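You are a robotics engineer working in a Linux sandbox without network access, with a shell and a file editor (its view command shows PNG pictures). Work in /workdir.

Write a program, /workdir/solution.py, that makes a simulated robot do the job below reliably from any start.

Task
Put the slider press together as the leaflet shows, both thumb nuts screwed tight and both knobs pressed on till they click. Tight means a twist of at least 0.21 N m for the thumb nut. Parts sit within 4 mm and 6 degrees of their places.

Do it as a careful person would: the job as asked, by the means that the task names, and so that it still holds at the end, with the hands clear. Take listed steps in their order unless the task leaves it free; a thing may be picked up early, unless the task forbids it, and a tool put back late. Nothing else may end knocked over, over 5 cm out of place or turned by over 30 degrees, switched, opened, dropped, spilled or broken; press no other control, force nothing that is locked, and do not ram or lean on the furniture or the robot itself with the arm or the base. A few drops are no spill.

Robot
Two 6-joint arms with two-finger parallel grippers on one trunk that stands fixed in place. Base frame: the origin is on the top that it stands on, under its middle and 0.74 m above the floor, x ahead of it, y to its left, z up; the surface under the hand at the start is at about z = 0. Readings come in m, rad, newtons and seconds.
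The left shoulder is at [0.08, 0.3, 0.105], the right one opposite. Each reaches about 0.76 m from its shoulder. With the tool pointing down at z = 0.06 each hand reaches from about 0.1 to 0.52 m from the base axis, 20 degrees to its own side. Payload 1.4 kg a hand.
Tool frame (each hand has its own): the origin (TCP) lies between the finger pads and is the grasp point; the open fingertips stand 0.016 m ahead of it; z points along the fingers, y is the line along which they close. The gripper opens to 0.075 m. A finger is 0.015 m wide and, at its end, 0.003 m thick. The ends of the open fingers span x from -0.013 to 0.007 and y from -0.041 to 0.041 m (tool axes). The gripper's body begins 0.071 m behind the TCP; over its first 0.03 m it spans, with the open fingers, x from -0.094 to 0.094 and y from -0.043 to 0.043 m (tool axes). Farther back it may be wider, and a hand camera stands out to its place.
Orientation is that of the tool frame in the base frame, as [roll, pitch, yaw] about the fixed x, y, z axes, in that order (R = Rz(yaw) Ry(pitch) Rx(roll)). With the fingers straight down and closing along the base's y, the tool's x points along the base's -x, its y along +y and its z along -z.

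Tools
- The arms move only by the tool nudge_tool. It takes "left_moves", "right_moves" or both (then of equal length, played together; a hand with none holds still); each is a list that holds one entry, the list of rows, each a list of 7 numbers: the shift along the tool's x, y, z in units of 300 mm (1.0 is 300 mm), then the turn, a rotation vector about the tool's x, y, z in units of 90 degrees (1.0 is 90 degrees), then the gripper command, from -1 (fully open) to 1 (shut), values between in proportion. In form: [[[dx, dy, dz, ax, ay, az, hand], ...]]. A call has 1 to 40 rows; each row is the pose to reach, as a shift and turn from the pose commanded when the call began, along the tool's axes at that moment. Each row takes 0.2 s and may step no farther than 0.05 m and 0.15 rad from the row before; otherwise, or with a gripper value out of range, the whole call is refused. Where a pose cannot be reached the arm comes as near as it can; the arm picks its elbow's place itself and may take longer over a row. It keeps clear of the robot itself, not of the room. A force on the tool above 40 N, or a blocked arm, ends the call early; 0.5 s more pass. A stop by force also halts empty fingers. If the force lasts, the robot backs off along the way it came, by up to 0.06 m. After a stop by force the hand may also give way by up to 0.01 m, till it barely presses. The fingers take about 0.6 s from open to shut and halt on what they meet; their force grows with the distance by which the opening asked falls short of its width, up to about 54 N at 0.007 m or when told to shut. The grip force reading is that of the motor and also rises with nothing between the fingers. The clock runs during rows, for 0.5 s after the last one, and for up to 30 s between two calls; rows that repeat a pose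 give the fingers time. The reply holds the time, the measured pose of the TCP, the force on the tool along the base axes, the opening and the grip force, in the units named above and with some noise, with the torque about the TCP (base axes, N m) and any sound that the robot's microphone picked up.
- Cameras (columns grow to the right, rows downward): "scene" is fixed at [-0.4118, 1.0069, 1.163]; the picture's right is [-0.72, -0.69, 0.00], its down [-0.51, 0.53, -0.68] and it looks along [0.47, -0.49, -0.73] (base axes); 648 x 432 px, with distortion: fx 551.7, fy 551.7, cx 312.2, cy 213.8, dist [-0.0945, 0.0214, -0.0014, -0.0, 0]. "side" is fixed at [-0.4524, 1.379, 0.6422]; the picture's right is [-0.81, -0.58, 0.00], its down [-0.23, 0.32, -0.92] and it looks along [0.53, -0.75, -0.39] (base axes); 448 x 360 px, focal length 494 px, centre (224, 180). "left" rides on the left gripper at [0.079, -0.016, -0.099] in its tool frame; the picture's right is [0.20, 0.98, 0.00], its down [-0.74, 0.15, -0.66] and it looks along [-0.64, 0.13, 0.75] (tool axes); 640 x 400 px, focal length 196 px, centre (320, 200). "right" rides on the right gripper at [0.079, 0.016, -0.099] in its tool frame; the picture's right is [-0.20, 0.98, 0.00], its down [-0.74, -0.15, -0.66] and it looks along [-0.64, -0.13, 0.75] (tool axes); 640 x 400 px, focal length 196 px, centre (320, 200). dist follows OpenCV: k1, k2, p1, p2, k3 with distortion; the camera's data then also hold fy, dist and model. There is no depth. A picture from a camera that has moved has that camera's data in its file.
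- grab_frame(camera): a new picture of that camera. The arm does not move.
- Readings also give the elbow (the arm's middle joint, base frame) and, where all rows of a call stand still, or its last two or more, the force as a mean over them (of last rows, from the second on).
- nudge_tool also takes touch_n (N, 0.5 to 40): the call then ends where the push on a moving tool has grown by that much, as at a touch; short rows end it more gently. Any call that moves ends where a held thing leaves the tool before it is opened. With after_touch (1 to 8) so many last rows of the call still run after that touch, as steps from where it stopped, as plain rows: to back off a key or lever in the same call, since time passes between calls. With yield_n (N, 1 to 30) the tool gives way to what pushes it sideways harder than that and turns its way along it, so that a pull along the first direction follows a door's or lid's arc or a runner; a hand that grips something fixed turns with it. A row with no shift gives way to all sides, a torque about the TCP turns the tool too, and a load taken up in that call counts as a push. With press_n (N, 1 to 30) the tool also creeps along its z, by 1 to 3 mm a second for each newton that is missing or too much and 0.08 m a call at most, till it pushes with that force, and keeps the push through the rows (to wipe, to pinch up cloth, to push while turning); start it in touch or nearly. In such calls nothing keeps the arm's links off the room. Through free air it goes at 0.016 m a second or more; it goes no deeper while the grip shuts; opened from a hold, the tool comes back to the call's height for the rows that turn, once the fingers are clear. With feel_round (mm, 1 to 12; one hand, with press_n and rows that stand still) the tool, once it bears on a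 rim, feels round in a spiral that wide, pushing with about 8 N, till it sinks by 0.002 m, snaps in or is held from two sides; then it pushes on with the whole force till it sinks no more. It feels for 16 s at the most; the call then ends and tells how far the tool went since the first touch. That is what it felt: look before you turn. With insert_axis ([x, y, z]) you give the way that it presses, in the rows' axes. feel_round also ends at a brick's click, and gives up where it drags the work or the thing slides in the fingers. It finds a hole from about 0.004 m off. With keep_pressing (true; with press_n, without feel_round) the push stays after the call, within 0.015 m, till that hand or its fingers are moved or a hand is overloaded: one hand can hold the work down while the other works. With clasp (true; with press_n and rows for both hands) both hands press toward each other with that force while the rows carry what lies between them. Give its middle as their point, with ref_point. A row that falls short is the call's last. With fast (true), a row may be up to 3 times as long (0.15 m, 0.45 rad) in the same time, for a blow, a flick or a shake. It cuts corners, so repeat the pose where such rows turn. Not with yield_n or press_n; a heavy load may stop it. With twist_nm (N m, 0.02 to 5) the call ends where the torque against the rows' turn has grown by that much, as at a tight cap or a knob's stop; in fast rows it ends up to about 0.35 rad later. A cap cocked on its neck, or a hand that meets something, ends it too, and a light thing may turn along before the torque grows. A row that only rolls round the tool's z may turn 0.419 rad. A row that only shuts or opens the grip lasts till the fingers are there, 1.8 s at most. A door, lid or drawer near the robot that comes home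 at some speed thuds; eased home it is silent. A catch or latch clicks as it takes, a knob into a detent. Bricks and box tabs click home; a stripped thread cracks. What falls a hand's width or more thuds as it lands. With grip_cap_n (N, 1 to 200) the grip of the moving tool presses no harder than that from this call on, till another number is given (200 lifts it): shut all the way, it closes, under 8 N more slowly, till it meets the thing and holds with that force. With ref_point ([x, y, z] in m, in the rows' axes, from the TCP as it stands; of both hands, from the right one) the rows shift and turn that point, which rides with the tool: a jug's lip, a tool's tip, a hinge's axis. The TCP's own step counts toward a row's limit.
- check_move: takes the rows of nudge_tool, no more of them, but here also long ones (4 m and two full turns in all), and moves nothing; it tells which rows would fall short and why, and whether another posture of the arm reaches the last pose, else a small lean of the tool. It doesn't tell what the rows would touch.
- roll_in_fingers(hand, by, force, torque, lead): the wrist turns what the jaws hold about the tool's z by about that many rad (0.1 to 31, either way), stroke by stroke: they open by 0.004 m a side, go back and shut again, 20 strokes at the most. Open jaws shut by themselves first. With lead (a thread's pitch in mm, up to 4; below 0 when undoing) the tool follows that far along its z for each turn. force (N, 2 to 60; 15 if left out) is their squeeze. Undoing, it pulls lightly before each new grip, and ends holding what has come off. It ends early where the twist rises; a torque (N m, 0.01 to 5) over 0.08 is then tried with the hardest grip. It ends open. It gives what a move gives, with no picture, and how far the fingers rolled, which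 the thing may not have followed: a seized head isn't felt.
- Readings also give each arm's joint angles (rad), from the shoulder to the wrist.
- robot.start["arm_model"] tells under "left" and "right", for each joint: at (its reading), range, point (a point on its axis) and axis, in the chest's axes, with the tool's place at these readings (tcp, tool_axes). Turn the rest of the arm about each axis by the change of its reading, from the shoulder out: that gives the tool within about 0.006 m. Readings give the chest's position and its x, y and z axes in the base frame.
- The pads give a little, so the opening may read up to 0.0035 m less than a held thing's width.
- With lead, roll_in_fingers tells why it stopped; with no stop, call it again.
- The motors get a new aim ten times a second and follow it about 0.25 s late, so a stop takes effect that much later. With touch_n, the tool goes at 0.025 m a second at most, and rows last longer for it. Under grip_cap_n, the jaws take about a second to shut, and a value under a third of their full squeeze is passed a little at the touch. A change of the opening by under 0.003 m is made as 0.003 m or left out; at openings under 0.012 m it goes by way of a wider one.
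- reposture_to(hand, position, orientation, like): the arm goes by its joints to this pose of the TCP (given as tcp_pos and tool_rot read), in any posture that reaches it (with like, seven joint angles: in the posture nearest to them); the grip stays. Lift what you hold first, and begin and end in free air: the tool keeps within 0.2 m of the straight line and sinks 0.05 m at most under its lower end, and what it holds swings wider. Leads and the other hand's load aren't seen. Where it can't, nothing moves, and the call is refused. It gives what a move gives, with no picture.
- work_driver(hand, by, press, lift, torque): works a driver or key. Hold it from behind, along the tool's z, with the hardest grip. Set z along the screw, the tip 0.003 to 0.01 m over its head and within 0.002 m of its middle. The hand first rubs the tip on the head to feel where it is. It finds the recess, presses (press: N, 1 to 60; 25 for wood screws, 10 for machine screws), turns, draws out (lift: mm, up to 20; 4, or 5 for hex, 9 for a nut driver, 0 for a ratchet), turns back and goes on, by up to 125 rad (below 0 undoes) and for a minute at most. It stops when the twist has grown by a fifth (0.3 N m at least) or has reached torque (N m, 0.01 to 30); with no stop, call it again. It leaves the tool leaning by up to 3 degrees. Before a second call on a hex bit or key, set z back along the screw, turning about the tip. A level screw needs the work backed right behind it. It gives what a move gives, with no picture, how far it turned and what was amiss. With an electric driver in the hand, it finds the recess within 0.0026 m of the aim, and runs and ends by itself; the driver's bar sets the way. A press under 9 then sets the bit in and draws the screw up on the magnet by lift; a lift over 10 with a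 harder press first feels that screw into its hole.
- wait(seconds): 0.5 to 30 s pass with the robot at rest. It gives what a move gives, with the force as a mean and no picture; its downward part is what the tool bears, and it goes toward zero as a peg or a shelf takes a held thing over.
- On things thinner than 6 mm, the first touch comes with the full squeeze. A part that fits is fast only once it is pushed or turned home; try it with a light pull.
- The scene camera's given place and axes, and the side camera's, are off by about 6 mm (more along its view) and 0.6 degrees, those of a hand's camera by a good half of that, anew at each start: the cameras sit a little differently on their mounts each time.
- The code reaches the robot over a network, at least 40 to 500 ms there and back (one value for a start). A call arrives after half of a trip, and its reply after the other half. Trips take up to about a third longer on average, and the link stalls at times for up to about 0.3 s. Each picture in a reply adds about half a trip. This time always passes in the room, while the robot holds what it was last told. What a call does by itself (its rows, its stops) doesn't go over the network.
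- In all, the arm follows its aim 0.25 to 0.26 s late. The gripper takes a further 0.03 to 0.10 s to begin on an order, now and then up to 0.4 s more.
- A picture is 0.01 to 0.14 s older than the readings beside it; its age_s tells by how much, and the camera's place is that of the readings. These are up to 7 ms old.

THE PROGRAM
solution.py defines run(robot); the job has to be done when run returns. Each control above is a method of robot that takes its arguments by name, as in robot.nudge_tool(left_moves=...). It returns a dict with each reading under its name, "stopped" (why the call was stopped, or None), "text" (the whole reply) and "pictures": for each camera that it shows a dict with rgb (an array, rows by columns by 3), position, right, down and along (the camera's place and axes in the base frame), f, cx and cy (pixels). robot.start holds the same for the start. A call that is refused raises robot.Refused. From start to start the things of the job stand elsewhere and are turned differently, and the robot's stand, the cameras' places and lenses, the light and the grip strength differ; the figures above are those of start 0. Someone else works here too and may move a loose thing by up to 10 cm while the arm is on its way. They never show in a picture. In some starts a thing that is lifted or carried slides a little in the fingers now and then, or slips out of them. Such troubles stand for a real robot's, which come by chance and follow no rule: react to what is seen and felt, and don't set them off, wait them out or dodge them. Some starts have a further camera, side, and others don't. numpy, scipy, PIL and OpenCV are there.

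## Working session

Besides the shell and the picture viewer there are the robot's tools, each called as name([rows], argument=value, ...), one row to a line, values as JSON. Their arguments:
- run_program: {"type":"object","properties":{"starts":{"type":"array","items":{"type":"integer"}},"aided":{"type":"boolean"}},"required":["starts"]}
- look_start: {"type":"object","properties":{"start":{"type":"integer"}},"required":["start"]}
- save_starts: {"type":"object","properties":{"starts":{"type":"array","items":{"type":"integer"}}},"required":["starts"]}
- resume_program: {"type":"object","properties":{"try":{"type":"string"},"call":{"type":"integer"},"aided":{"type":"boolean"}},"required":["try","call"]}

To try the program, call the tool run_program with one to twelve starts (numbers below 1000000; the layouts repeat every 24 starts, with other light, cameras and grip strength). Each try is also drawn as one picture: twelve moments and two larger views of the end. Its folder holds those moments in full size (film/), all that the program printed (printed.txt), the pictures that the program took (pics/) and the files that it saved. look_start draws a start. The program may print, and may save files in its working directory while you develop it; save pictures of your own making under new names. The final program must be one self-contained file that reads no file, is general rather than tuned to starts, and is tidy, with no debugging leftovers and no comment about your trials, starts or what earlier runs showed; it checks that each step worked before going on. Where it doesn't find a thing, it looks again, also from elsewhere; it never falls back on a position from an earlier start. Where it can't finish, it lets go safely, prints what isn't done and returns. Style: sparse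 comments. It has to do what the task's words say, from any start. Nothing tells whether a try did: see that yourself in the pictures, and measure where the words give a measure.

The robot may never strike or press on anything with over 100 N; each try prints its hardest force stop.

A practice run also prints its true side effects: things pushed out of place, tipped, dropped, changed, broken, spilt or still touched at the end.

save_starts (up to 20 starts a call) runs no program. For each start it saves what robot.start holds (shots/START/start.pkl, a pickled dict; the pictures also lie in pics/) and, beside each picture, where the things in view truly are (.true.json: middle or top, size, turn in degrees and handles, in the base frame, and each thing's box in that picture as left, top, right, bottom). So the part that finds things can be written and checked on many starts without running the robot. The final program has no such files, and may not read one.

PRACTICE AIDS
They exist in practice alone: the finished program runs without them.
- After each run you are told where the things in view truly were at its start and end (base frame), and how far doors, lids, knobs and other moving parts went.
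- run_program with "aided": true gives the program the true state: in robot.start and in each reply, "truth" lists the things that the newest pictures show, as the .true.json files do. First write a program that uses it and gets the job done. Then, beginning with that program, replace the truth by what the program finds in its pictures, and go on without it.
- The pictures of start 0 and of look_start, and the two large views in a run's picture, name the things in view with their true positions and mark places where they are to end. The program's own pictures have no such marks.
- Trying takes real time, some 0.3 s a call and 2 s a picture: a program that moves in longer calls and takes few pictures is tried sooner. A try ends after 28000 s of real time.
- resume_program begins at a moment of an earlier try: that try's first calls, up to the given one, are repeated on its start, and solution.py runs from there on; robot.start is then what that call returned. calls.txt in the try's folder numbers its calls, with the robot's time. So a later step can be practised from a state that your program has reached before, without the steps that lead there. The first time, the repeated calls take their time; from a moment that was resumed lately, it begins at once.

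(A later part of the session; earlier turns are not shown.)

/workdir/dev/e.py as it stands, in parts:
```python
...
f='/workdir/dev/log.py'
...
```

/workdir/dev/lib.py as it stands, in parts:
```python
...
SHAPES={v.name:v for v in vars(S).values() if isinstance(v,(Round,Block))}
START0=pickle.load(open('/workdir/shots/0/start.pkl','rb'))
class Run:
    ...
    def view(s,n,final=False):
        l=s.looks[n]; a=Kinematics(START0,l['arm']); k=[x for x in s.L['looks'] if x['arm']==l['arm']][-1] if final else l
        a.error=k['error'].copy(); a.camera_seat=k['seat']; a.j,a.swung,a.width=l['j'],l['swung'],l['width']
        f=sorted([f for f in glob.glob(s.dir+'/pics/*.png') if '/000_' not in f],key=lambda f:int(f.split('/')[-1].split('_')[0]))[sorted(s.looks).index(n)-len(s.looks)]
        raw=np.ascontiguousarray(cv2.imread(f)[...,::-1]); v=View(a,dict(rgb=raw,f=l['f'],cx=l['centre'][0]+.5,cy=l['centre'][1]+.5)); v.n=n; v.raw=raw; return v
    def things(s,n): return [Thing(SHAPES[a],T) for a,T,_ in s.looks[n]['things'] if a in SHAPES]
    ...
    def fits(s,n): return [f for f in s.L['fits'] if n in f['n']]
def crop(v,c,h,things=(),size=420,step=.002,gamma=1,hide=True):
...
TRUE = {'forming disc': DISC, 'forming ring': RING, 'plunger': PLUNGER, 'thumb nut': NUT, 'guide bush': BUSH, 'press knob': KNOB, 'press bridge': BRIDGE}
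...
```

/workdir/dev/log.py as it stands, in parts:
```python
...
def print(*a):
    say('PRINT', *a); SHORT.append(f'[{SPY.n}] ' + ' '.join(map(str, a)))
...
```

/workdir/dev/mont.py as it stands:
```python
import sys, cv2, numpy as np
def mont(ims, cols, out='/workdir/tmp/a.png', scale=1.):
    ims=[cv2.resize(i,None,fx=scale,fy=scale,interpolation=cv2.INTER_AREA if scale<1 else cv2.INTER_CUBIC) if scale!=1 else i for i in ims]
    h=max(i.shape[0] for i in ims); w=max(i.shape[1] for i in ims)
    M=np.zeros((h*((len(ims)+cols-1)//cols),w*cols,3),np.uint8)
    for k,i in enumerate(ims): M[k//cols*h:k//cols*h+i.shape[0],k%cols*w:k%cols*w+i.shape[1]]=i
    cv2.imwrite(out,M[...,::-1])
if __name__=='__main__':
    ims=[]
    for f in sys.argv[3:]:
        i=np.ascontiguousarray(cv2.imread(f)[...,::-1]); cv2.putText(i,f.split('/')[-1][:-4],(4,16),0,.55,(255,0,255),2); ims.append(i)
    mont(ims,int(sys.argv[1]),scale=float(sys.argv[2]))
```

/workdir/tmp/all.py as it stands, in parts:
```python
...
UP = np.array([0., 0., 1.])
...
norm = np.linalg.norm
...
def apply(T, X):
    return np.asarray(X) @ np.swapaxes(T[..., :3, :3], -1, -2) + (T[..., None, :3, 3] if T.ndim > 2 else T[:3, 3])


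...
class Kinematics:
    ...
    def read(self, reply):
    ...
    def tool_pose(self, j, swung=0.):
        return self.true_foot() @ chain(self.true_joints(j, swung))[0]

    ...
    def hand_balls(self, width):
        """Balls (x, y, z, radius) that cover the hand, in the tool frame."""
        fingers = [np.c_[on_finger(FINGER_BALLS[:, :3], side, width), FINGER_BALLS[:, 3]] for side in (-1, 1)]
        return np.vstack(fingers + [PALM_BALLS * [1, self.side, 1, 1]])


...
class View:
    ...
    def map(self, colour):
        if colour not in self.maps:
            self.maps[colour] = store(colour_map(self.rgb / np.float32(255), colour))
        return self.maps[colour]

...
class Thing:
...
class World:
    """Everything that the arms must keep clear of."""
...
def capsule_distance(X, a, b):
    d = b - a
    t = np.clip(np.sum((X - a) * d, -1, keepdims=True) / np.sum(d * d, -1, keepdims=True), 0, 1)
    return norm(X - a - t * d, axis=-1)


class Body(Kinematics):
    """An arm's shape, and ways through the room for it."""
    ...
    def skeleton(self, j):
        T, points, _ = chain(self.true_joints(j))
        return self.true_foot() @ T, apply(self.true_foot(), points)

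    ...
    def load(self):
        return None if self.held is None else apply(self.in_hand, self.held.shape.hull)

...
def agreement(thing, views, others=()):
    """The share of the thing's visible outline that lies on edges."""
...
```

View /workdir/tmp/a.png

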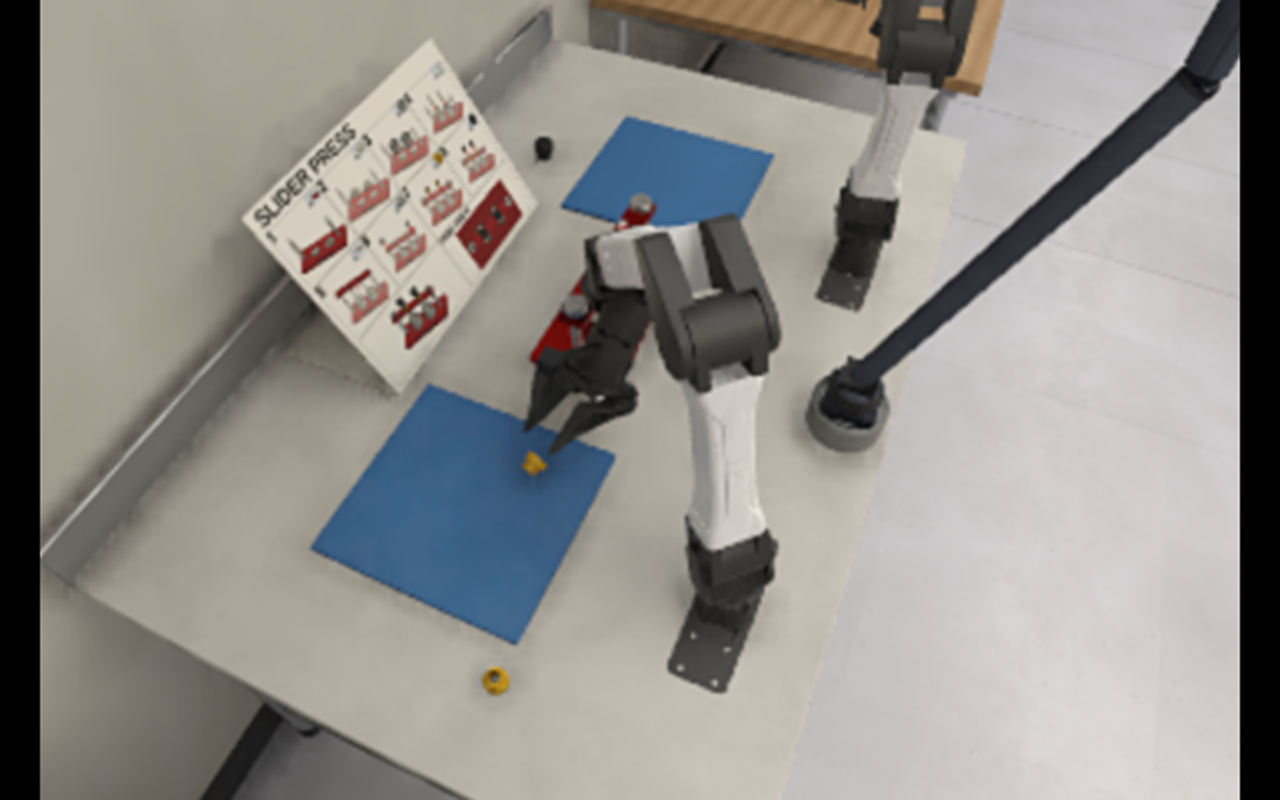

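```bash
cd /workdir/dev; ls ../shots | tr '\n' ' '; cat > t_shape.py <<'E'
from lib import *
ims=[]
for st,cam,name in eval(sys.argv[1]):
    s=pickle.load(open(f'../shots/{st}/start.pkl','rb'))
    if cam not in s['pictures']: continue
    p=s['pictures'][cam]; W=World(); a=Body(s,name,W)
    Rm=np.array([p['right'],p['down'],p['along']]); K=np.array([[p['f'],0,p['cx']-.5],[0,p.get('fy',p['f']),p['cy']-.5],[0,0,1]])
    def pr(X): return cv2.projectPoints((X-p['position'])@Rm.T,np.zeros(3),np.zeros(3),K,np.array(p.get('dist',[0]*5),float))[0][:,0]
    T,P=a.skeleton(a.j[None]); X,r=a.balls(a.j[None],a.width) if hasattr(a,'balls') else (None,None)
    if X is None:
        hand=a.hand_balls(a.width); q=np.linspace(1,0,6,endpoint=False)[:,None]
        X=np.concatenate([apply(T,hand[:,:3])]+[P[:,None,k]*(1-q)+P[:,None,k+1]*q for k in (2,1)],1); r=np.r_[hand[:,3],[.048]*12]
    X=X[0]; c=pr(P[0,[2,4,1]]).mean(0); z=7; h=int(sys.argv[2])
    M=np.float32([[z,0,-z*c[0]+h],[0,z,-z*c[1]+h]]); im=cv2.warpAffine(np.ascontiguousarray(p['rgb']),M,(2*h,2*h),flags=cv2.INTER_CUBIC); im=(255*(im/255)**.6).astype(np.uint8)
    for x,rr,uv in zip(X,r,pr(X)):
        if rr>.015: cv2.circle(im,tuple(np.int32(z*(uv-c)+h).tolist()),int(z*p['f']*rr/((x-p['position'])@Rm[2])),(0,255,0),1)
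    for uv in pr(P[0]): cv2.circle(im,tuple(np.int32(z*(uv-c)+h).tolist()),4,(255,0,0),-1)
    ims.append(im)
cv2.imwrite('../tmp/a.png',np.hstack(ims)[...,::-1])
E
python3 t_shape.py "[(0,'side','left'),(0,'scene','left')]" 800
```

```text
0 1 10 11 12 13 14 15 16 17 18 19 2 20 21 22 23 24 25 26 27 28 29 3 30 31 32 33 34 35 36 37 38 39 4 5 6 7 8 9 
```

View /workdir/tmp/a.png

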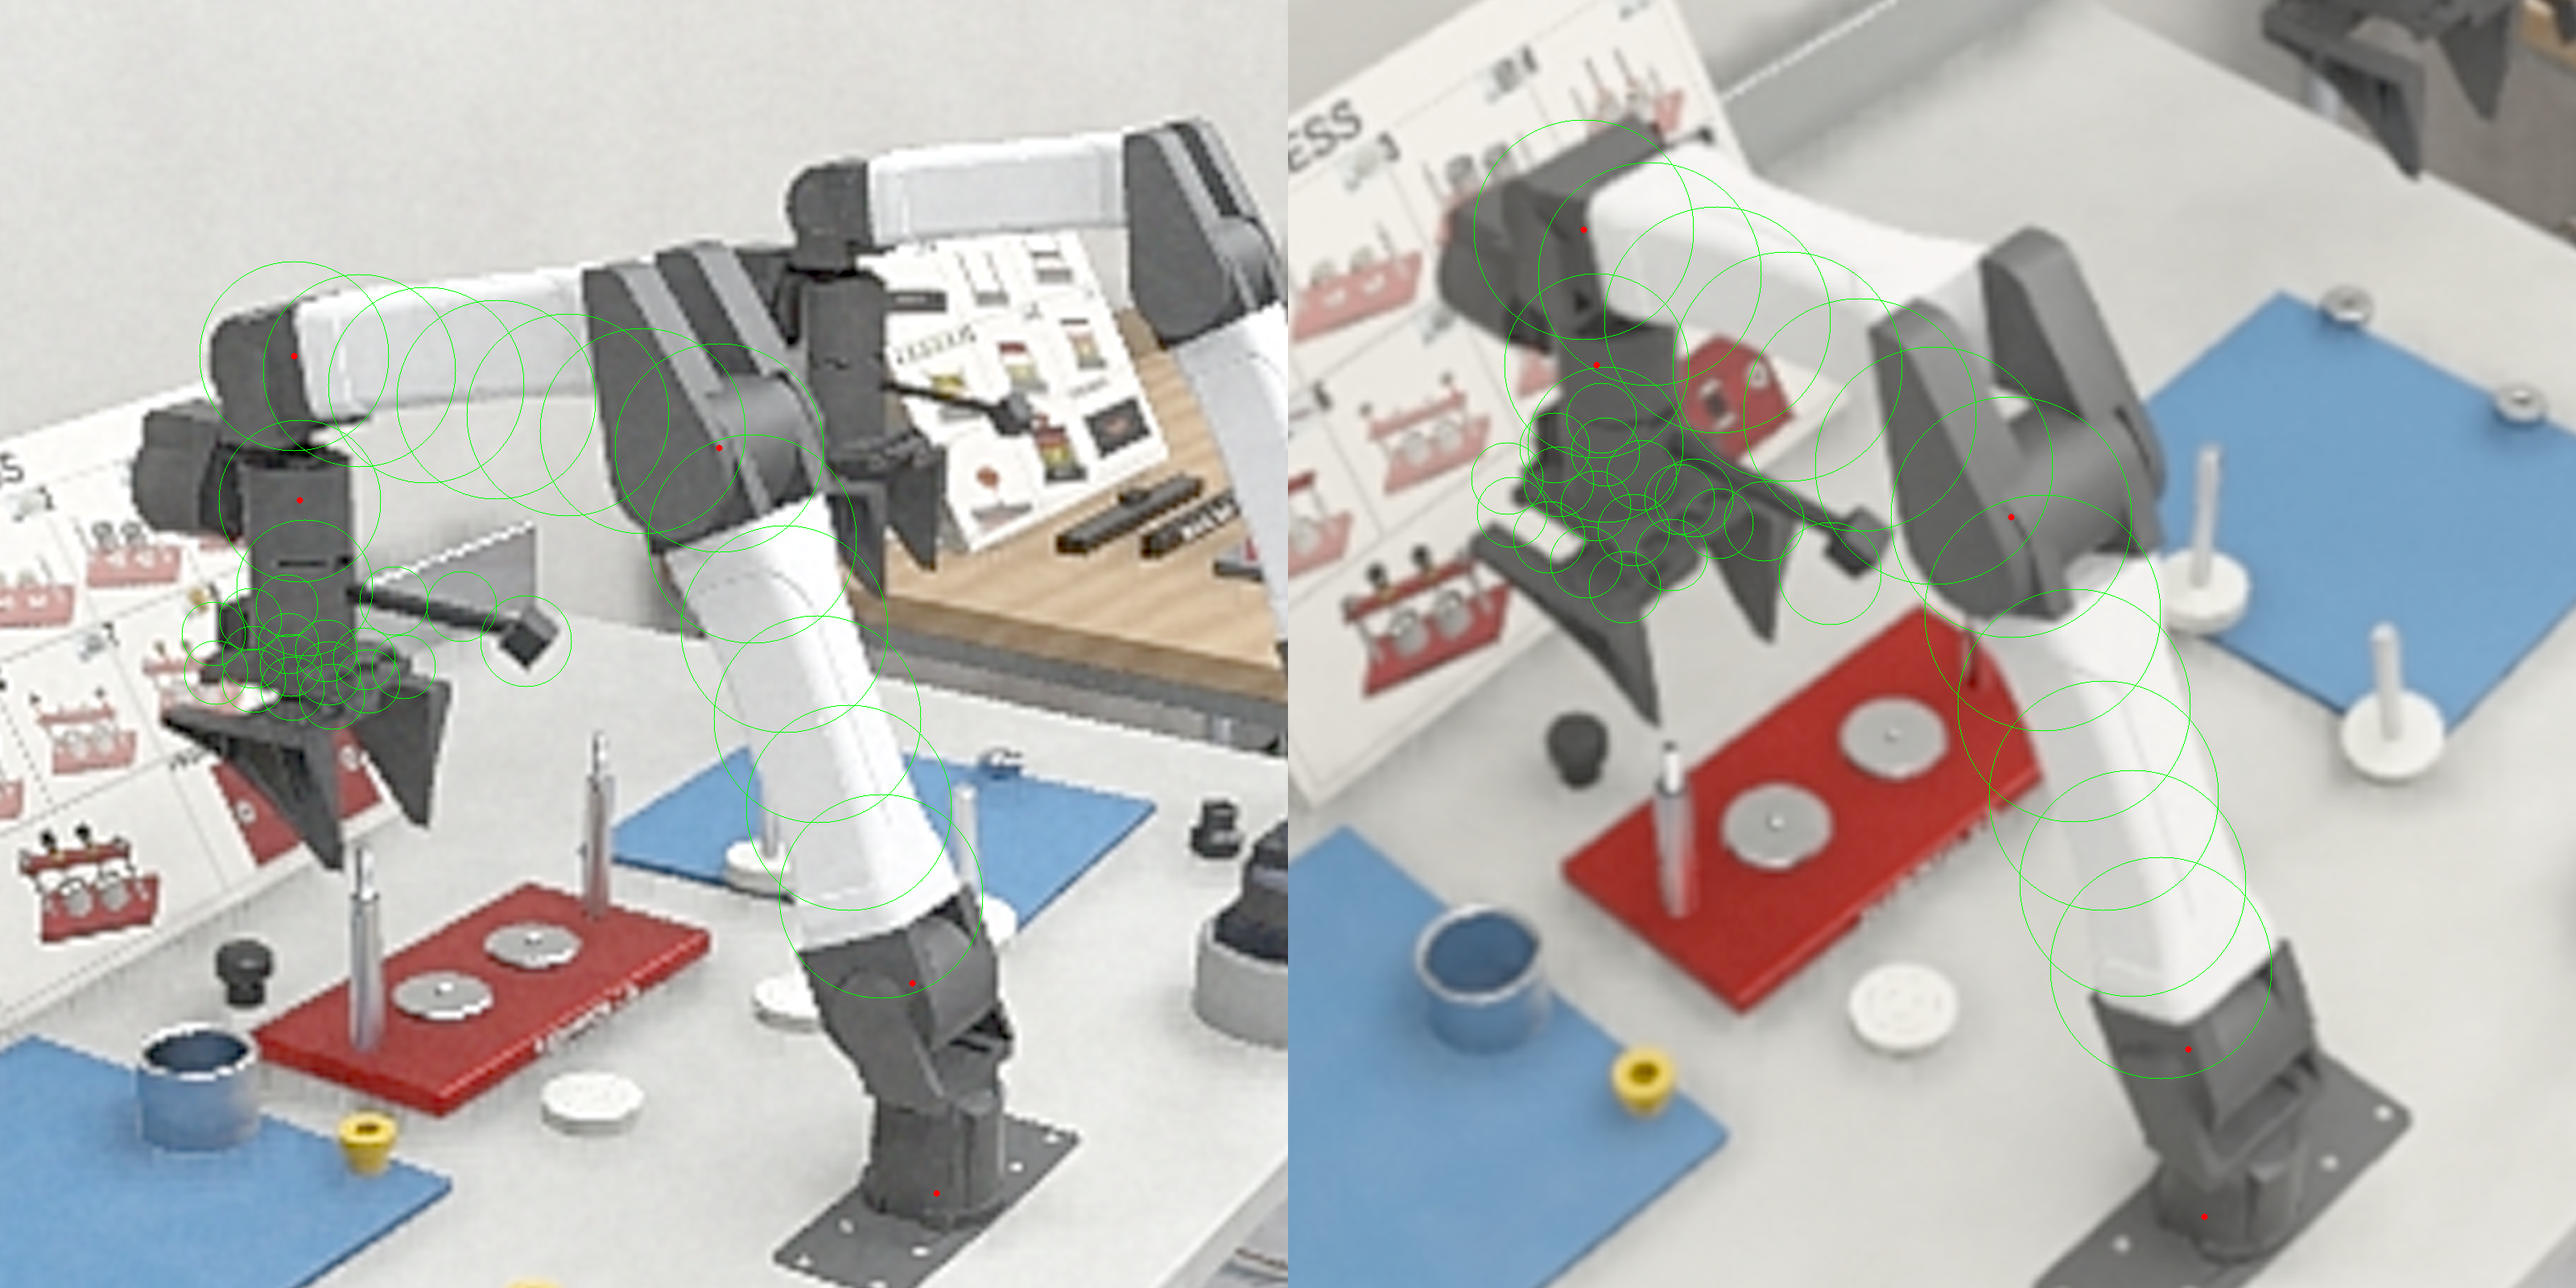

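```bash
cd /workdir/dev; cat > t_self.py <<'E'
from lib import *
import re
for run in sorted(glob.glob('/workdir/runs/025*')):
    if not os.path.exists(run+'/log.pkl'): continue
    R=Run(run.split('/')[-1]); W=World(); A={n:Body(START0,n,W) for n in('left','right')}; seen=0; best=(9,)
    for n,nm,kw,r in R.L['calls']:
        if nm!='nudge_tool': continue
        name='left' if 'left_moves' in kw else 'right'; a=A[name]; o=A['right' if name=='left' else 'left']
        rr={k:np.float64(v) if k.startswith(('left_','right_')) else v for k,v in r.items()}; a.read(rr); o.read(rr)
        msg=[str(v) for k,v in r.items() if 'out of reach' in k]
        T,P=a.skeleton(a.j); U,Q=o.skeleton(o.j); H=a.hand_balls(a.width); X=apply(T,H[:,:3])
        g=[capsule_distance(X,p,q)-H[:,3] for p,q in((P[0],P[1]),(P[1],P[2]),(Q[0],Q[1]),(Q[1],Q[2]),(np.zeros(3),UP))]
        d=np.array([x.min() for x in g])*1e3
        if msg and seen<7:
            seen+=1; k=d.argmin(); print(run[-3:],n,name,'j',a.j,'d',d.round(),'ball',H[g[k].argmin()]*1e3,msg[0][-75:])
        if not msg and d.min()<best[0]*1e3: k=d.argmin(); best=(d.min()/1e3,n,d.round(),H[g[k].argmin()]*1e3,a.j)
    print(run[-3:],'least ok',best[1:])
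E
python3 t_self.py | cut -c1-250
```

```text
120 least ok (81, array([ 59.,  57., 593., 594., 312.]), array([  85.,  -16., -108.,   23.]), array([ 0.14, -0.08,  2.34,  0.88, -0.01,  0.02]))
122 least ok (150, array([ 58.,  50., 592., 587., 301.]), array([  85.,  -16., -108.,   23.]), array([ 0.58, -0.24,  2.4 ,  1.06,  0.02,  0.28]))
123 least ok (47, array([213., 122., 292., 238.,  76.]), array([  5.  ,  60.45, -55.  ,   6.  ]), array([1.29, 0.08, 1.48, 1.42, 0.  , 0.01]))
124 109 left j [ 1.06 -0.23  2.41  1.15 -0.11  0.39] d [ 72.  65. 622. 614. 330.] ball [  85.  -16. -108.   23.] row 2: the arm would meet the robot's body; short by 0.003 m and 0.035 rad)
124 110 left j [ 1.06 -0.23  2.41  1.15 -0.11  0.39] d [ 72.  65. 622. 613. 330.] ball [  85.  -16. -108.   23.] row 1: the arm would meet the robot's body; short by 0.003 m and 0.035 rad)
124 111 left j [ 1.06 -0.23  2.41  1.15 -0.11  0.39] d [ 72.  65. 622. 614. 330.] ball [  85.  -16. -108.   23.] row 1: the arm would meet the robot's body; short by 0.003 m and 0.035 rad)
124 112 left j [ 1.06 -0.23  2.41  1.15 -0.11  0.39] d [ 72.  65. 622. 614. 330.] ball [  85.  -16. -108.   23.]  (row 1: the arm would meet the robot's body; short by 0.007 m and 0.0 rad)
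124 118 left j [ 1.08 -0.23  2.39  1.16 -0.1   0.37] d [ 74.  64. 625. 615. 331.] ball [  85.  -16. -108.   23.] row 1: the arm would meet the robot's body; short by 0.003 m and 0.035 rad)
124 119 left j [ 1.07 -0.23  2.4   1.16 -0.1   0.38] d [ 73.  64. 623. 614. 330.] ball [  85.  -16. -108.   23.] row 2: the arm would meet the robot's body; short by 0.006 m and 0.017 rad)
124 121 left j [ 1.06 -0.22  2.42  1.13 -0.1   0.39] d [ 74.  64. 622. 615. 330.] ball [  85.  -16. -108.   23.]  (row 2: the arm would meet the robot's body; short by 0.008 m and 0.0 rad)
124 least ok (209, array([ 63.,  63., 631., 596., 322.]), array([ 5.64, 34.86, 14.7 ,  1.36]), array([ 1.04, -0.32,  2.12,  1.53, -0.11,  0.41]))
126 least ok (105, array([ 54.,  52., 519., 518., 220.]), array([  85.,  -16., -108.,   23.]), array([-0.11, -0.4 ,  2.57,  1.01, -0.02,  0.44]))
127 least ok (153, array([467., 257.,  64.,  62., 227.]), array([  5. ,  60.5, -55. ,   6. ]), array([ 1.34,  1.1 ,  0.48,  0.75,  0.  , -0.1 ]))
129 least ok (202, array([ 54.,  55., 513., 529., 265.]), array([  5.  ,  56.05, -70.  ,   6.  ]), array([-0.24, -0.48,  2.59,  1.12,  0.78,  1.64]))
130 least ok (750, array([ 53.,  53., 454., 456., 173.]), array([  5.  ,  47.95, -70.  ,   6.  ]), array([-1.04, -0.59,  2.59,  1.  ,  0.22,  0.79]))
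136 least ok (523, array([ 61.,  48., 544., 538., 251.]), array([  85.,   16., -108.,   23.]), array([-0.08, -0.05,  2.46,  1.11,  0.1 , -0.3 ]))
141 least ok (169, array([ 73.,  67., 663., 660., 370.]), array([  85.,  -16., -108.,   23.]), array([ 0.89, -0.1 ,  2.27,  0.95, -0.02,  0.05]))
142 least ok (311, array([ 63.,  62., 449., 461., 194.]), array([  85.,  -16., -108.,   23.]), array([-0.7 , -0.22,  2.48,  0.93, -0.06,  0.37]))
143 1028 right j [1.29 0.96 0.71 1.04 0.83 1.35] d [469. 240.  62.  54. 218.] ball [-92. -27. -55.   6.] 4 (row 4: the arm would meet the other arm; short by 0.023 m and 0.035 rad)
143 1029 right j [1.29 0.96 0.68 1.06 0.83 1.35] d [470. 239.  62.  53. 218.] ball [-92. -27. -55.   6.] w 1 (row 1: the arm would meet the other arm; short by 0.005 m and 0.0 rad)
143 1103 right j [1.31 0.8  1.05 0.73 0.76 1.27] d [451. 258.  64.  51. 208.] ball [-92. -48. -55.   6.] w 4 (row 4: the arm would meet the other arm; short by 0.018 m and 0.0 rad)
143 1104 right j [1.31 0.8  1.04 0.74 0.76 1.27] d [452. 258.  62.  50. 208.] ball [-92. -48. -55.   6.] w 1 (row 1: the arm would meet the other arm; short by 0.007 m and 0.0 rad)
143 1177 right j [1.3  0.78 1.08 0.71 0.77 1.32] d [449. 259.  65.  54. 206.] ball [-92.  -44.5 -55.    6. ] w 4 (row 4: the arm would meet the other arm; short by 0.024 m and 0.0 rad)
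143 1249 right j [1.31 0.77 1.05 0.75 0.76 1.29] d [450. 257.  63.  50. 204.] ball [-92. -48. -55.   6.] w 3 (row 3: the arm would meet the other arm; short by 0.004 m and 0.0 rad)
143 1324 right j [1.29 0.85 0.96 0.83 0.82 1.34] d [456. 253.  62.  53. 210.] ball [-92. -48. -55.   6.] 4 (row 4: the arm would meet the other arm; short by 0.021 m and 0.035 rad)
143 least ok (1251, array([469., 241.,  82.,  50., 204.]), array([-92., -48., -55.,   6.]), array([1.31, 0.82, 0.71, 1.03, 0.76, 1.3 ]))
```

```bash
cd /workdir/dev; cat > t_held.py <<'E'
from lib import *
R=Run(sys.argv[1]); ims=[]
for n in map(int,sys.argv[2:]):
    v=R.view(n); l=R.looks[n]; a=v.arm; T=a.tool_pose(v.j,v.swung); sh=SHAPES[l['held']]
    p=Thing(sh,T@l['in_hand']); oth=[t for t in R.things(n) if norm(t.middle-p.middle)>.004]
    F=[f for f in R.fits(n) if len(f['things'])==1]
    sc=[agreement(Thing(sh,f['things'][0][2]),[v],oth) for f in F]; k=int(np.argmax(sc)); print(n,np.round(sc,2),agreement(p,[v],oth),[(t['centre'],t['tilt']) for t in l['truth'] if TRUE.get(t['name']) is sh],p.middle)
    h=1.2*p.size
    ims+=[crop(v,p.middle,h,[],size=400),crop(v,p.middle,h,[p],size=400),crop(v,p.middle,h,[Thing(sh,F[k]['things'][0][2])],size=400)]
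cv2.imwrite('../tmp/a.png',np.vstack([np.hstack(ims[i:i+3]) for i in range(0,len(ims),3)])[...,::-1])
E
python3 t_held.py 025_start123 237; sed -n 232,239p ../runs/025_start123/calls.txt
```

```text
237 [0.16 0.17 0.18 0.21 0.17 0.19 0.24 0.19 0.19 0.26 0.22 0.15 0.2  0.19 0.16 0.29 0.2  0.2  0.31 0.21 0.18 0.3  0.21 0.21 0.32 0.22 0.31 0.33] 0.1171872070038908 [([0.452, -0.355, 0.062], 1), ([0.595, -0.39, 0.053], 0)] [ 0.45 -0.35  0.09]
232 436.0 s nudge_tool
233 439.3 s nudge_tool
234 442.6 s nudge_tool
235 444.0 s nudge_tool
236 445.5 s nudge_tool
237 445.7 s grab_frame
238 447.1 s nudge_tool
```

View /workdir/tmp/a.png

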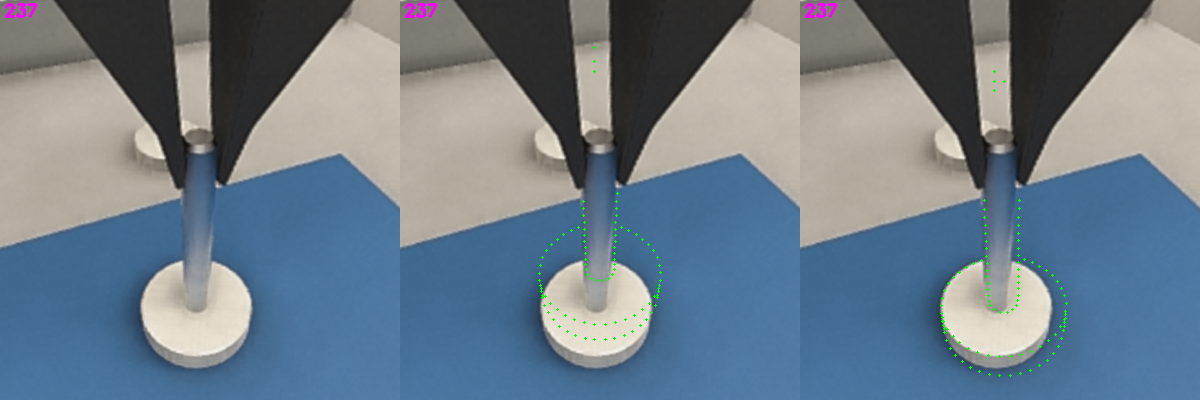

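```bash
cd /workdir; wc -l src/*.py dev/*.py; cat src/a_geom.py src/b_arm.py
```

```text
   163 src/a_geom.py
   138 src/b_arm.py
   144 src/c_vision.py
   159 src/d_calib.py
   173 src/e_parts.py
   177 src/f_world.py
   133 src/g_motion.py
    50 src/h_fit.py
   248 src/i_find.py
   227 src/j_plan.py
   140 src/m_look.py
   339 src/n_job.py
    32 dev/armfit.py
    48 dev/ba.py
     4 dev/build.py
    71 dev/core0.py
    19 dev/crops.py
    79 dev/dbg.py
     5 dev/e.py
    20 dev/e1.py
    11 dev/e10.py
    32 dev/e11.py
    40 dev/e12.py
     5 dev/e13.py
    31 dev/e2.py
    38 dev/e3.py
    40 dev/e4.py
    16 dev/e5.py
    45 dev/e6.py
    36 dev/e6a.py
     9 dev/e7.py
    32 dev/e8.py
    32 dev/e9.py
     7 dev/ed.py
    83 dev/lib.py
   138 dev/log.py
    12 dev/mont.py
    11 dev/t1.py
     4 dev/t2.py
    19 dev/t_b96.py
     9 dev/t_br.py
    37 dev/t_cal.py
    21 dev/t_carve.py
    15 dev/t_case.py
    16 dev/t_cov.py
    67 dev/t_dim2.py
    16 dev/t_dim3.py
    15 dev/t_dim4.py
    21 dev/t_dims.py
     9 dev/t_f0.py
    26 dev/t_f1.py
    49 dev/t_f2.py
    19 dev/t_feat.py
    24 dev/t_find.py
    45 dev/t_geo.py
    10 dev/t_held.py
    15 dev/t_hit.py
    10 dev/t_id.py
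    17 dev/t_kin.py
    27 dev/t_leaf.py
    16 dev/t_mem.py
    18 dev/t_mos.py
    32 dev/t_plan.py
    56 dev/t_prof.py
    17 dev/t_self.py
    19 dev/t_shape.py
    13 dev/t_tw.py
     9 dev/t_v.py
    11 dev/t_v2.py
    48 dev/v0.py
  3717 total
"""Assembles the slider press: discs, rings, plungers, bridge, thumb nuts, bushes, knobs.

Units are m and rad. The hand cameras first survey the table and calibrate both arms against
the press base and the boards; every part is then found, gripped, measured in the fingers,
fitted and checked by camera.
"""
import copy
import itertools

import cv2
import numpy as np
from scipy.optimize import linear_sum_assignment
from scipy.sparse.csgraph import dijkstra

UP = np.array([0., 0., 1.])
deg = np.radians
norm = np.linalg.norm


# ---------------------------------------------------------------- geometry

def unit(v):
    return v / (norm(v, axis=-1, keepdims=True) + 1e-12)


def rot(v):
    return cv2.Rodrigues(np.asarray(v, float))[0]


def rotvec(R):
    w = np.array([R[2, 1] - R[1, 2], R[0, 2] - R[2, 0], R[1, 0] - R[0, 1]]) / 2
    s, c = norm(w), (np.trace(R) - 1) / 2
    if s < 1e-6:
        return w if c > 0 else cv2.Rodrigues(np.ascontiguousarray(R))[0].ravel()
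    return w * np.arctan2(s, c) / s


def about(axis, angle):
    """Rotation matrices about a coordinate axis, for any array of angles."""
    angle = np.asarray(angle, float)
    R = np.zeros(angle.shape + (3, 3))
    a, b = (axis + 1) % 3, (axis + 2) % 3
    R[..., axis, axis] = 1
    R[..., a, a] = R[..., b, b] = np.cos(angle)
    R[..., b, a] = np.sin(angle)
    R[..., a, b] = -np.sin(angle)
    return R


def pose(R=np.eye(3), p=(0, 0, 0)):
    R, p = np.asarray(R), np.asarray(p)
    T = np.zeros(np.broadcast_shapes(R.shape[:-2], p.shape[:-1]) + (4, 4))
    T[..., :3, :3], T[..., :3, 3], T[..., 3, 3] = R, p, 1
    return T


def inv(T):
    R = np.swapaxes(T[..., :3, :3], -1, -2)
    return pose(R, -(R @ T[..., :3, 3:])[..., 0])


def apply(T, X):
    return np.asarray(X) @ np.swapaxes(T[..., :3, :3], -1, -2) + (T[..., None, :3, 3] if T.ndim > 2 else T[:3, 3])


def shifted(T, d):
    return pose(T[..., :3, :3], T[..., :3, 3] + d)


def moved(T, x):
    """T shifted by x[:3] and turned about its own origin by x[3:], both along the base axes."""
    return pose(rot(x[3:6]) @ T[:3, :3], T[:3, 3] + x[:3])


def motion(A, B):
    """The x for which moved(A, x) is B."""
    return np.r_[B[:3, 3] - A[:3, 3], rotvec(B[:3, :3] @ A[:3, :3].T)]


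def turn_onto(a, b):
    w = np.cross(a, b)
    if norm(w) < 1e-9:
        return np.eye(3) if a @ b > 0 else rot(np.pi * unit(np.cross(a, [1, .1, .2])))
    return rot(unit(w) * np.arctan2(norm(w), a @ b))


def angle_between(a, b):
    return np.arctan2(norm(np.cross(a, b), axis=-1), np.sum(a * b, axis=-1))


def wrap(a):
    return (a + np.pi) % (2 * np.pi) - np.pi


DOWN = np.diag([-1., 1., -1.])


def tool(yaw, pitch=0., roll=0.):
    """Tool orientation: fingers down, then leaning towards yaw by pitch, then rolled."""
    return about(2, yaw) @ about(1, -np.asarray(pitch)) @ DOWN @ about(2, roll)


# ---------------------------------------------------------------- kinematics
# Joints here: swing, shoulder, elbow, wrist pitch, wrist lean, roll; the same for both arms.

SHOULDER = np.array([.02, 0, .105])
UPPER_ARM, FOREARM, FOREARM_BEND, WRIST = .264, .252, .2405, .074
HAND = np.array([.044, 0, .1664])


def chain(j):
    """Tool pose, joint points and joint axes in the frame of the arm's foot."""
    j = np.asarray(j)
    swing = about(2, j[..., 0])
    out, side = swing[..., 0], swing[..., 1]

    def link(length, angle):
        return length * (np.sin(angle)[..., None] * out + np.cos(angle)[..., None] * UP)

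    pitch = j[..., 1] + j[..., 2] + j[..., 3]
    shoulder = swing @ SHOULDER
    elbow = shoulder + link(UPPER_ARM, j[..., 1])
    wrist = elbow + link(FOREARM, j[..., 1] + j[..., 2] - FOREARM_BEND)
    hub = wrist + link(WRIST, pitch)
    pitched = swing @ about(1, pitch - np.pi)
    leaned = pitched @ about(0, j[..., 4])
    R = leaned @ about(2, j[..., 5]) @ DOWN
    points = np.stack([0 * out, shoulder, elbow, wrist, hub, hub], -2)
    axes = np.stack([swing[..., 2], side, side, side, pitched[..., 0], leaned[..., 2]], -2)
    return pose(R, hub + R @ HAND), points, axes


def joints_for(T):
    """Joint angles for tool poses in the frame of the arm's foot; nan where out of reach."""
    R = T[..., :3, :3]
    hub = T[..., :3, 3] - R @ HAND
    swing = np.arctan2(hub[..., 1], hub[..., 0])
    M = about(2, -swing) @ R @ DOWN
    tip = np.arctan2(M[..., 0, 2], M[..., 2, 2])
    lean = -np.arcsin(np.clip(M[..., 1, 2], -1, 1))
    roll = np.arctan2(M[..., 1, 0], M[..., 1, 1])
    pitch = tip + np.pi
    r = np.hypot(hub[..., 0], hub[..., 1]) - SHOULDER[0] - WRIST * np.sin(pitch)
    z = hub[..., 2] - SHOULDER[2] - WRIST * np.cos(pitch)
    c = (r * r + z * z - UPPER_ARM ** 2 - FOREARM ** 2) / (2 * UPPER_ARM * FOREARM)
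    bend = np.where(np.abs(c) < 1, np.arccos(np.clip(c, -1, 1)), np.nan)
    shoulder = np.arctan2(r, z) - np.arctan2(FOREARM * np.sin(bend), UPPER_ARM + FOREARM * np.cos(bend))
    elbow = bend + FOREARM_BEND
    return np.stack([swing, shoulder, elbow, pitch - shoulder - elbow, lean, roll], -1)


def jacobian(points, axes, p):
    return np.concatenate([np.cross(axes, p[..., None, :] - points), axes], -1).swapaxes(-1, -2)


def gravity_torque(j):
    T, P, A = chain(j)
    hand = T[..., :3, 3] + T[..., :3, :3] @ [-.035, 0, -.08]
    middles = [(P[..., k, :] + P[..., k + 1, :]) / 2 for k in (1, 2, 3, 4)] + [hand]
    torque = np.zeros(np.shape(j))
    for k, (mass, c) in enumerate(zip((1.4, 1., .45, .4, .8), middles), 2):
        torque[..., :k] += np.sum(A * np.cross(c[..., None, :] - P, -9.81 * mass * UP), -1)[..., :k]
    return torque


# ---------------------------------------------------------------- arms

class Trouble(Exception):
    """A step did not work."""


class Astray(Trouble):
    """The bench is not as it was thought to be."""


class Lost(Trouble):
    """A part is no longer where it was thought to be."""

    def __init__(self, part, why):
        super().__init__(f'a {part.shape.name} {why}')
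        self.part = part


# What separates the true arm from its readings: foot pose, joint zeros, sag per N m,
# play (swing, lean, roll) and the camera's seat, each with its expected spread.
FOOT, ZERO, SAG, PLAY, SEAT = slice(0, 6), slice(6, 12), slice(12, 16), slice(16, 19), slice(19, 25)
SPREAD = np.r_[[.008] * 3, [.02] * 3, [.03] * 6, .002, .004, .01, .02, [.002, .003, .004], [.0004] * 3, [.008] * 3]

# A finger in slices: z, far edge (x) and thickness; its near edge is at FINGER_FRONT.
FINGER = np.array([[.016, -.004, .0025], [-.009, -.025, .0068], [-.04, -.055, .0188], [-.053, -.094, .025],
                   [-.072, -.094, .025]])
FINGER_FRONT, OPEN = .007, .075


def on_finger(X, side, width):
    return X * [1, side, 1] + [0, side * width / 2, 0]


def cover_finger():
    balls, z = [], .0147
    while z > -.068:
        back, r = (np.interp(-z, -FINGER[:, 0], c) for c in (FINGER[:, 1], FINGER[:, 2] / 2))
        count = 2 + int((FINGER_FRONT - back - 2 * r) / max(.007, 1.8 * r))
        balls += [(x, r, z, r) for x in np.linspace(back + r, FINGER_FRONT - r, count)]
        z -= max(.006, 1.5 * r)
    return np.array(balls + [(x, y, z, .006) for x in (-.092, .005) for y, z in ((.002, -.055), (.023, -.055), (.023, -.07))])


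FINGER_BALLS = cover_finger()
PALM_BALLS = np.array([(x, y, -.076, .017) for x in (-.082, -.056, -.03, -.004) for y in (-.03, 0, .03)]
                      + [(-.082, y, -.097, .017) for y in (-.03, 0, .03)]
                      + [(x, y, z, .007) for x, z in ((-.091, -.073), (-.091, -.104), (.005, -.085)) for y in (-.04, .04)]
                      + [(-.044, 0, -.12, .036), (-.044, 0, -.166, .042)]
                      + [(.085, -.016, -.108, .023), (.05, -.01, -.122, .018), (.015, 0, -.122, .018)])


class Kinematics:
    def __init__(self, start, name):
        self.name, self.side = name, 1 if name == 'left' else -1
        model = start['arm_model'][name]
        self.foot = pose(p=[model['point'][0][0], model['point'][0][1], 0])
        ends = np.array([self.own_joints(q) for q in np.array(model['range']).T])
        self.low, self.high = ends.min(0), ends.max(0)
        self.error = np.zeros(len(SPREAD))
        self.swung = 0.
        self.j = None
        self.read(start)
        picture = start['pictures'][name]
        U, _, V = np.linalg.svd(np.array([picture['right'], picture['down'], picture['along']]).T)
        self.camera_seat = inv(self.reading) @ pose(U @ V, picture['position'])

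    def own_joints(self, q):
        return np.array([-self.side * q[0], q[1], q[3], q[4], self.side * (q[5] - np.pi / 2), self.side * q[6]])

    def read(self, reply):
        roll, pitch, yaw = reply[self.name + '_tool_rot']
        self.reading = pose(about(2, yaw) @ about(1, pitch) @ about(0, roll), reply[self.name + '_tcp_pos'])
        j = self.own_joints(reply[self.name + '_joint angles'])
        T, points, axes = chain(j)
        weight = np.array([5., 5, 5, 1, 1, 1])
        J = jacobian(points, axes, T[:3, 3]) * weight[:, None]
        j = j + np.linalg.solve(J.T @ J + np.eye(6), J.T @ (weight * motion(self.foot @ T, self.reading)))
        if self.j is not None:
            self.swung = np.clip(self.swung + (j[0] - self.j[0]) / .004, -1, 1)
        self.j = j
        self.width = reply[self.name + '_grip_width']

    @staticmethod
    def slack(j, swung=0.):
        """How each joint answers to its zero, sag and play."""
        torque = gravity_torque(j)
        M = np.zeros(np.shape(j) + (13,))
        M[..., range(6), range(6)] = 1
        M[..., range(1, 5), range(6, 10)] = torque[..., 1:5] - [5, 6, 1, 0]
        M[..., 0, 10] = swung
        M[..., [4, 5], [11, 12]] = np.tanh(torque[..., 4:] / .04)
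        return M

    def true_foot(self):
        return moved(self.foot, self.error[FOOT])

    def true_joints(self, j, swung=0.):
        return j + self.slack(j, swung) @ self.error[6:19]

    def tool_pose(self, j, swung=0.):
        return self.true_foot() @ chain(self.true_joints(j, swung))[0]

    def joints(self, T):
        """The readings at which the tool truly stands at T; nan where it cannot."""
        true = joints_for(inv(self.true_foot()) @ T)
        j = true - self.error[ZERO]
        for _ in range(2):
            j = j + true - self.true_joints(j)
        return j

    def spare(self, j):
        """Distance from the nearest joint limit or from the stretched elbow."""
        low = np.maximum(self.low, [-9, -9, FOREARM_BEND + .25, -9, -9, -9])
        return np.nan_to_num(np.minimum(j - low, self.high - j).min(-1), nan=-1.)

    def camera_in_tool(self):
        return moved(np.eye(4), self.error[SEAT]) @ self.camera_seat

    def camera_pose(self, j, swung):
        """The camera's true pose, and its derivative by the arm's errors."""
        slack, foot = self.slack(j, swung), self.true_foot()
        T, points, axes = chain(j + slack @ self.error[6:19])
        T = foot @ T
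        C = T @ self.camera_in_tool()
        J = np.zeros((6, len(SPREAD)))
        J[:, FOOT] = np.eye(6)
        J[:3, 3:6] = np.cross(np.eye(3), C[:3, 3] - foot[:3, 3]).T
        J[:, 6:19] = jacobian(apply(foot, points), axes @ foot[:3, :3].T, C[:3, 3]) @ slack
        J[:, SEAT] = np.kron(np.eye(2), T[:3, :3])
        J[:3, 22:] = np.cross(T[:3, :3].T, C[:3, 3] - T[:3, 3]).T
        return C, J

    def hand_balls(self, width):
        """Balls (x, y, z, radius) that cover the hand, in the tool frame."""
        fingers = [np.c_[on_finger(FINGER_BALLS[:, :3], side, width), FINGER_BALLS[:, 3]] for side in (-1, 1)]
        return np.vstack(fingers + [PALM_BALLS * [1, self.side, 1, 1]])
```

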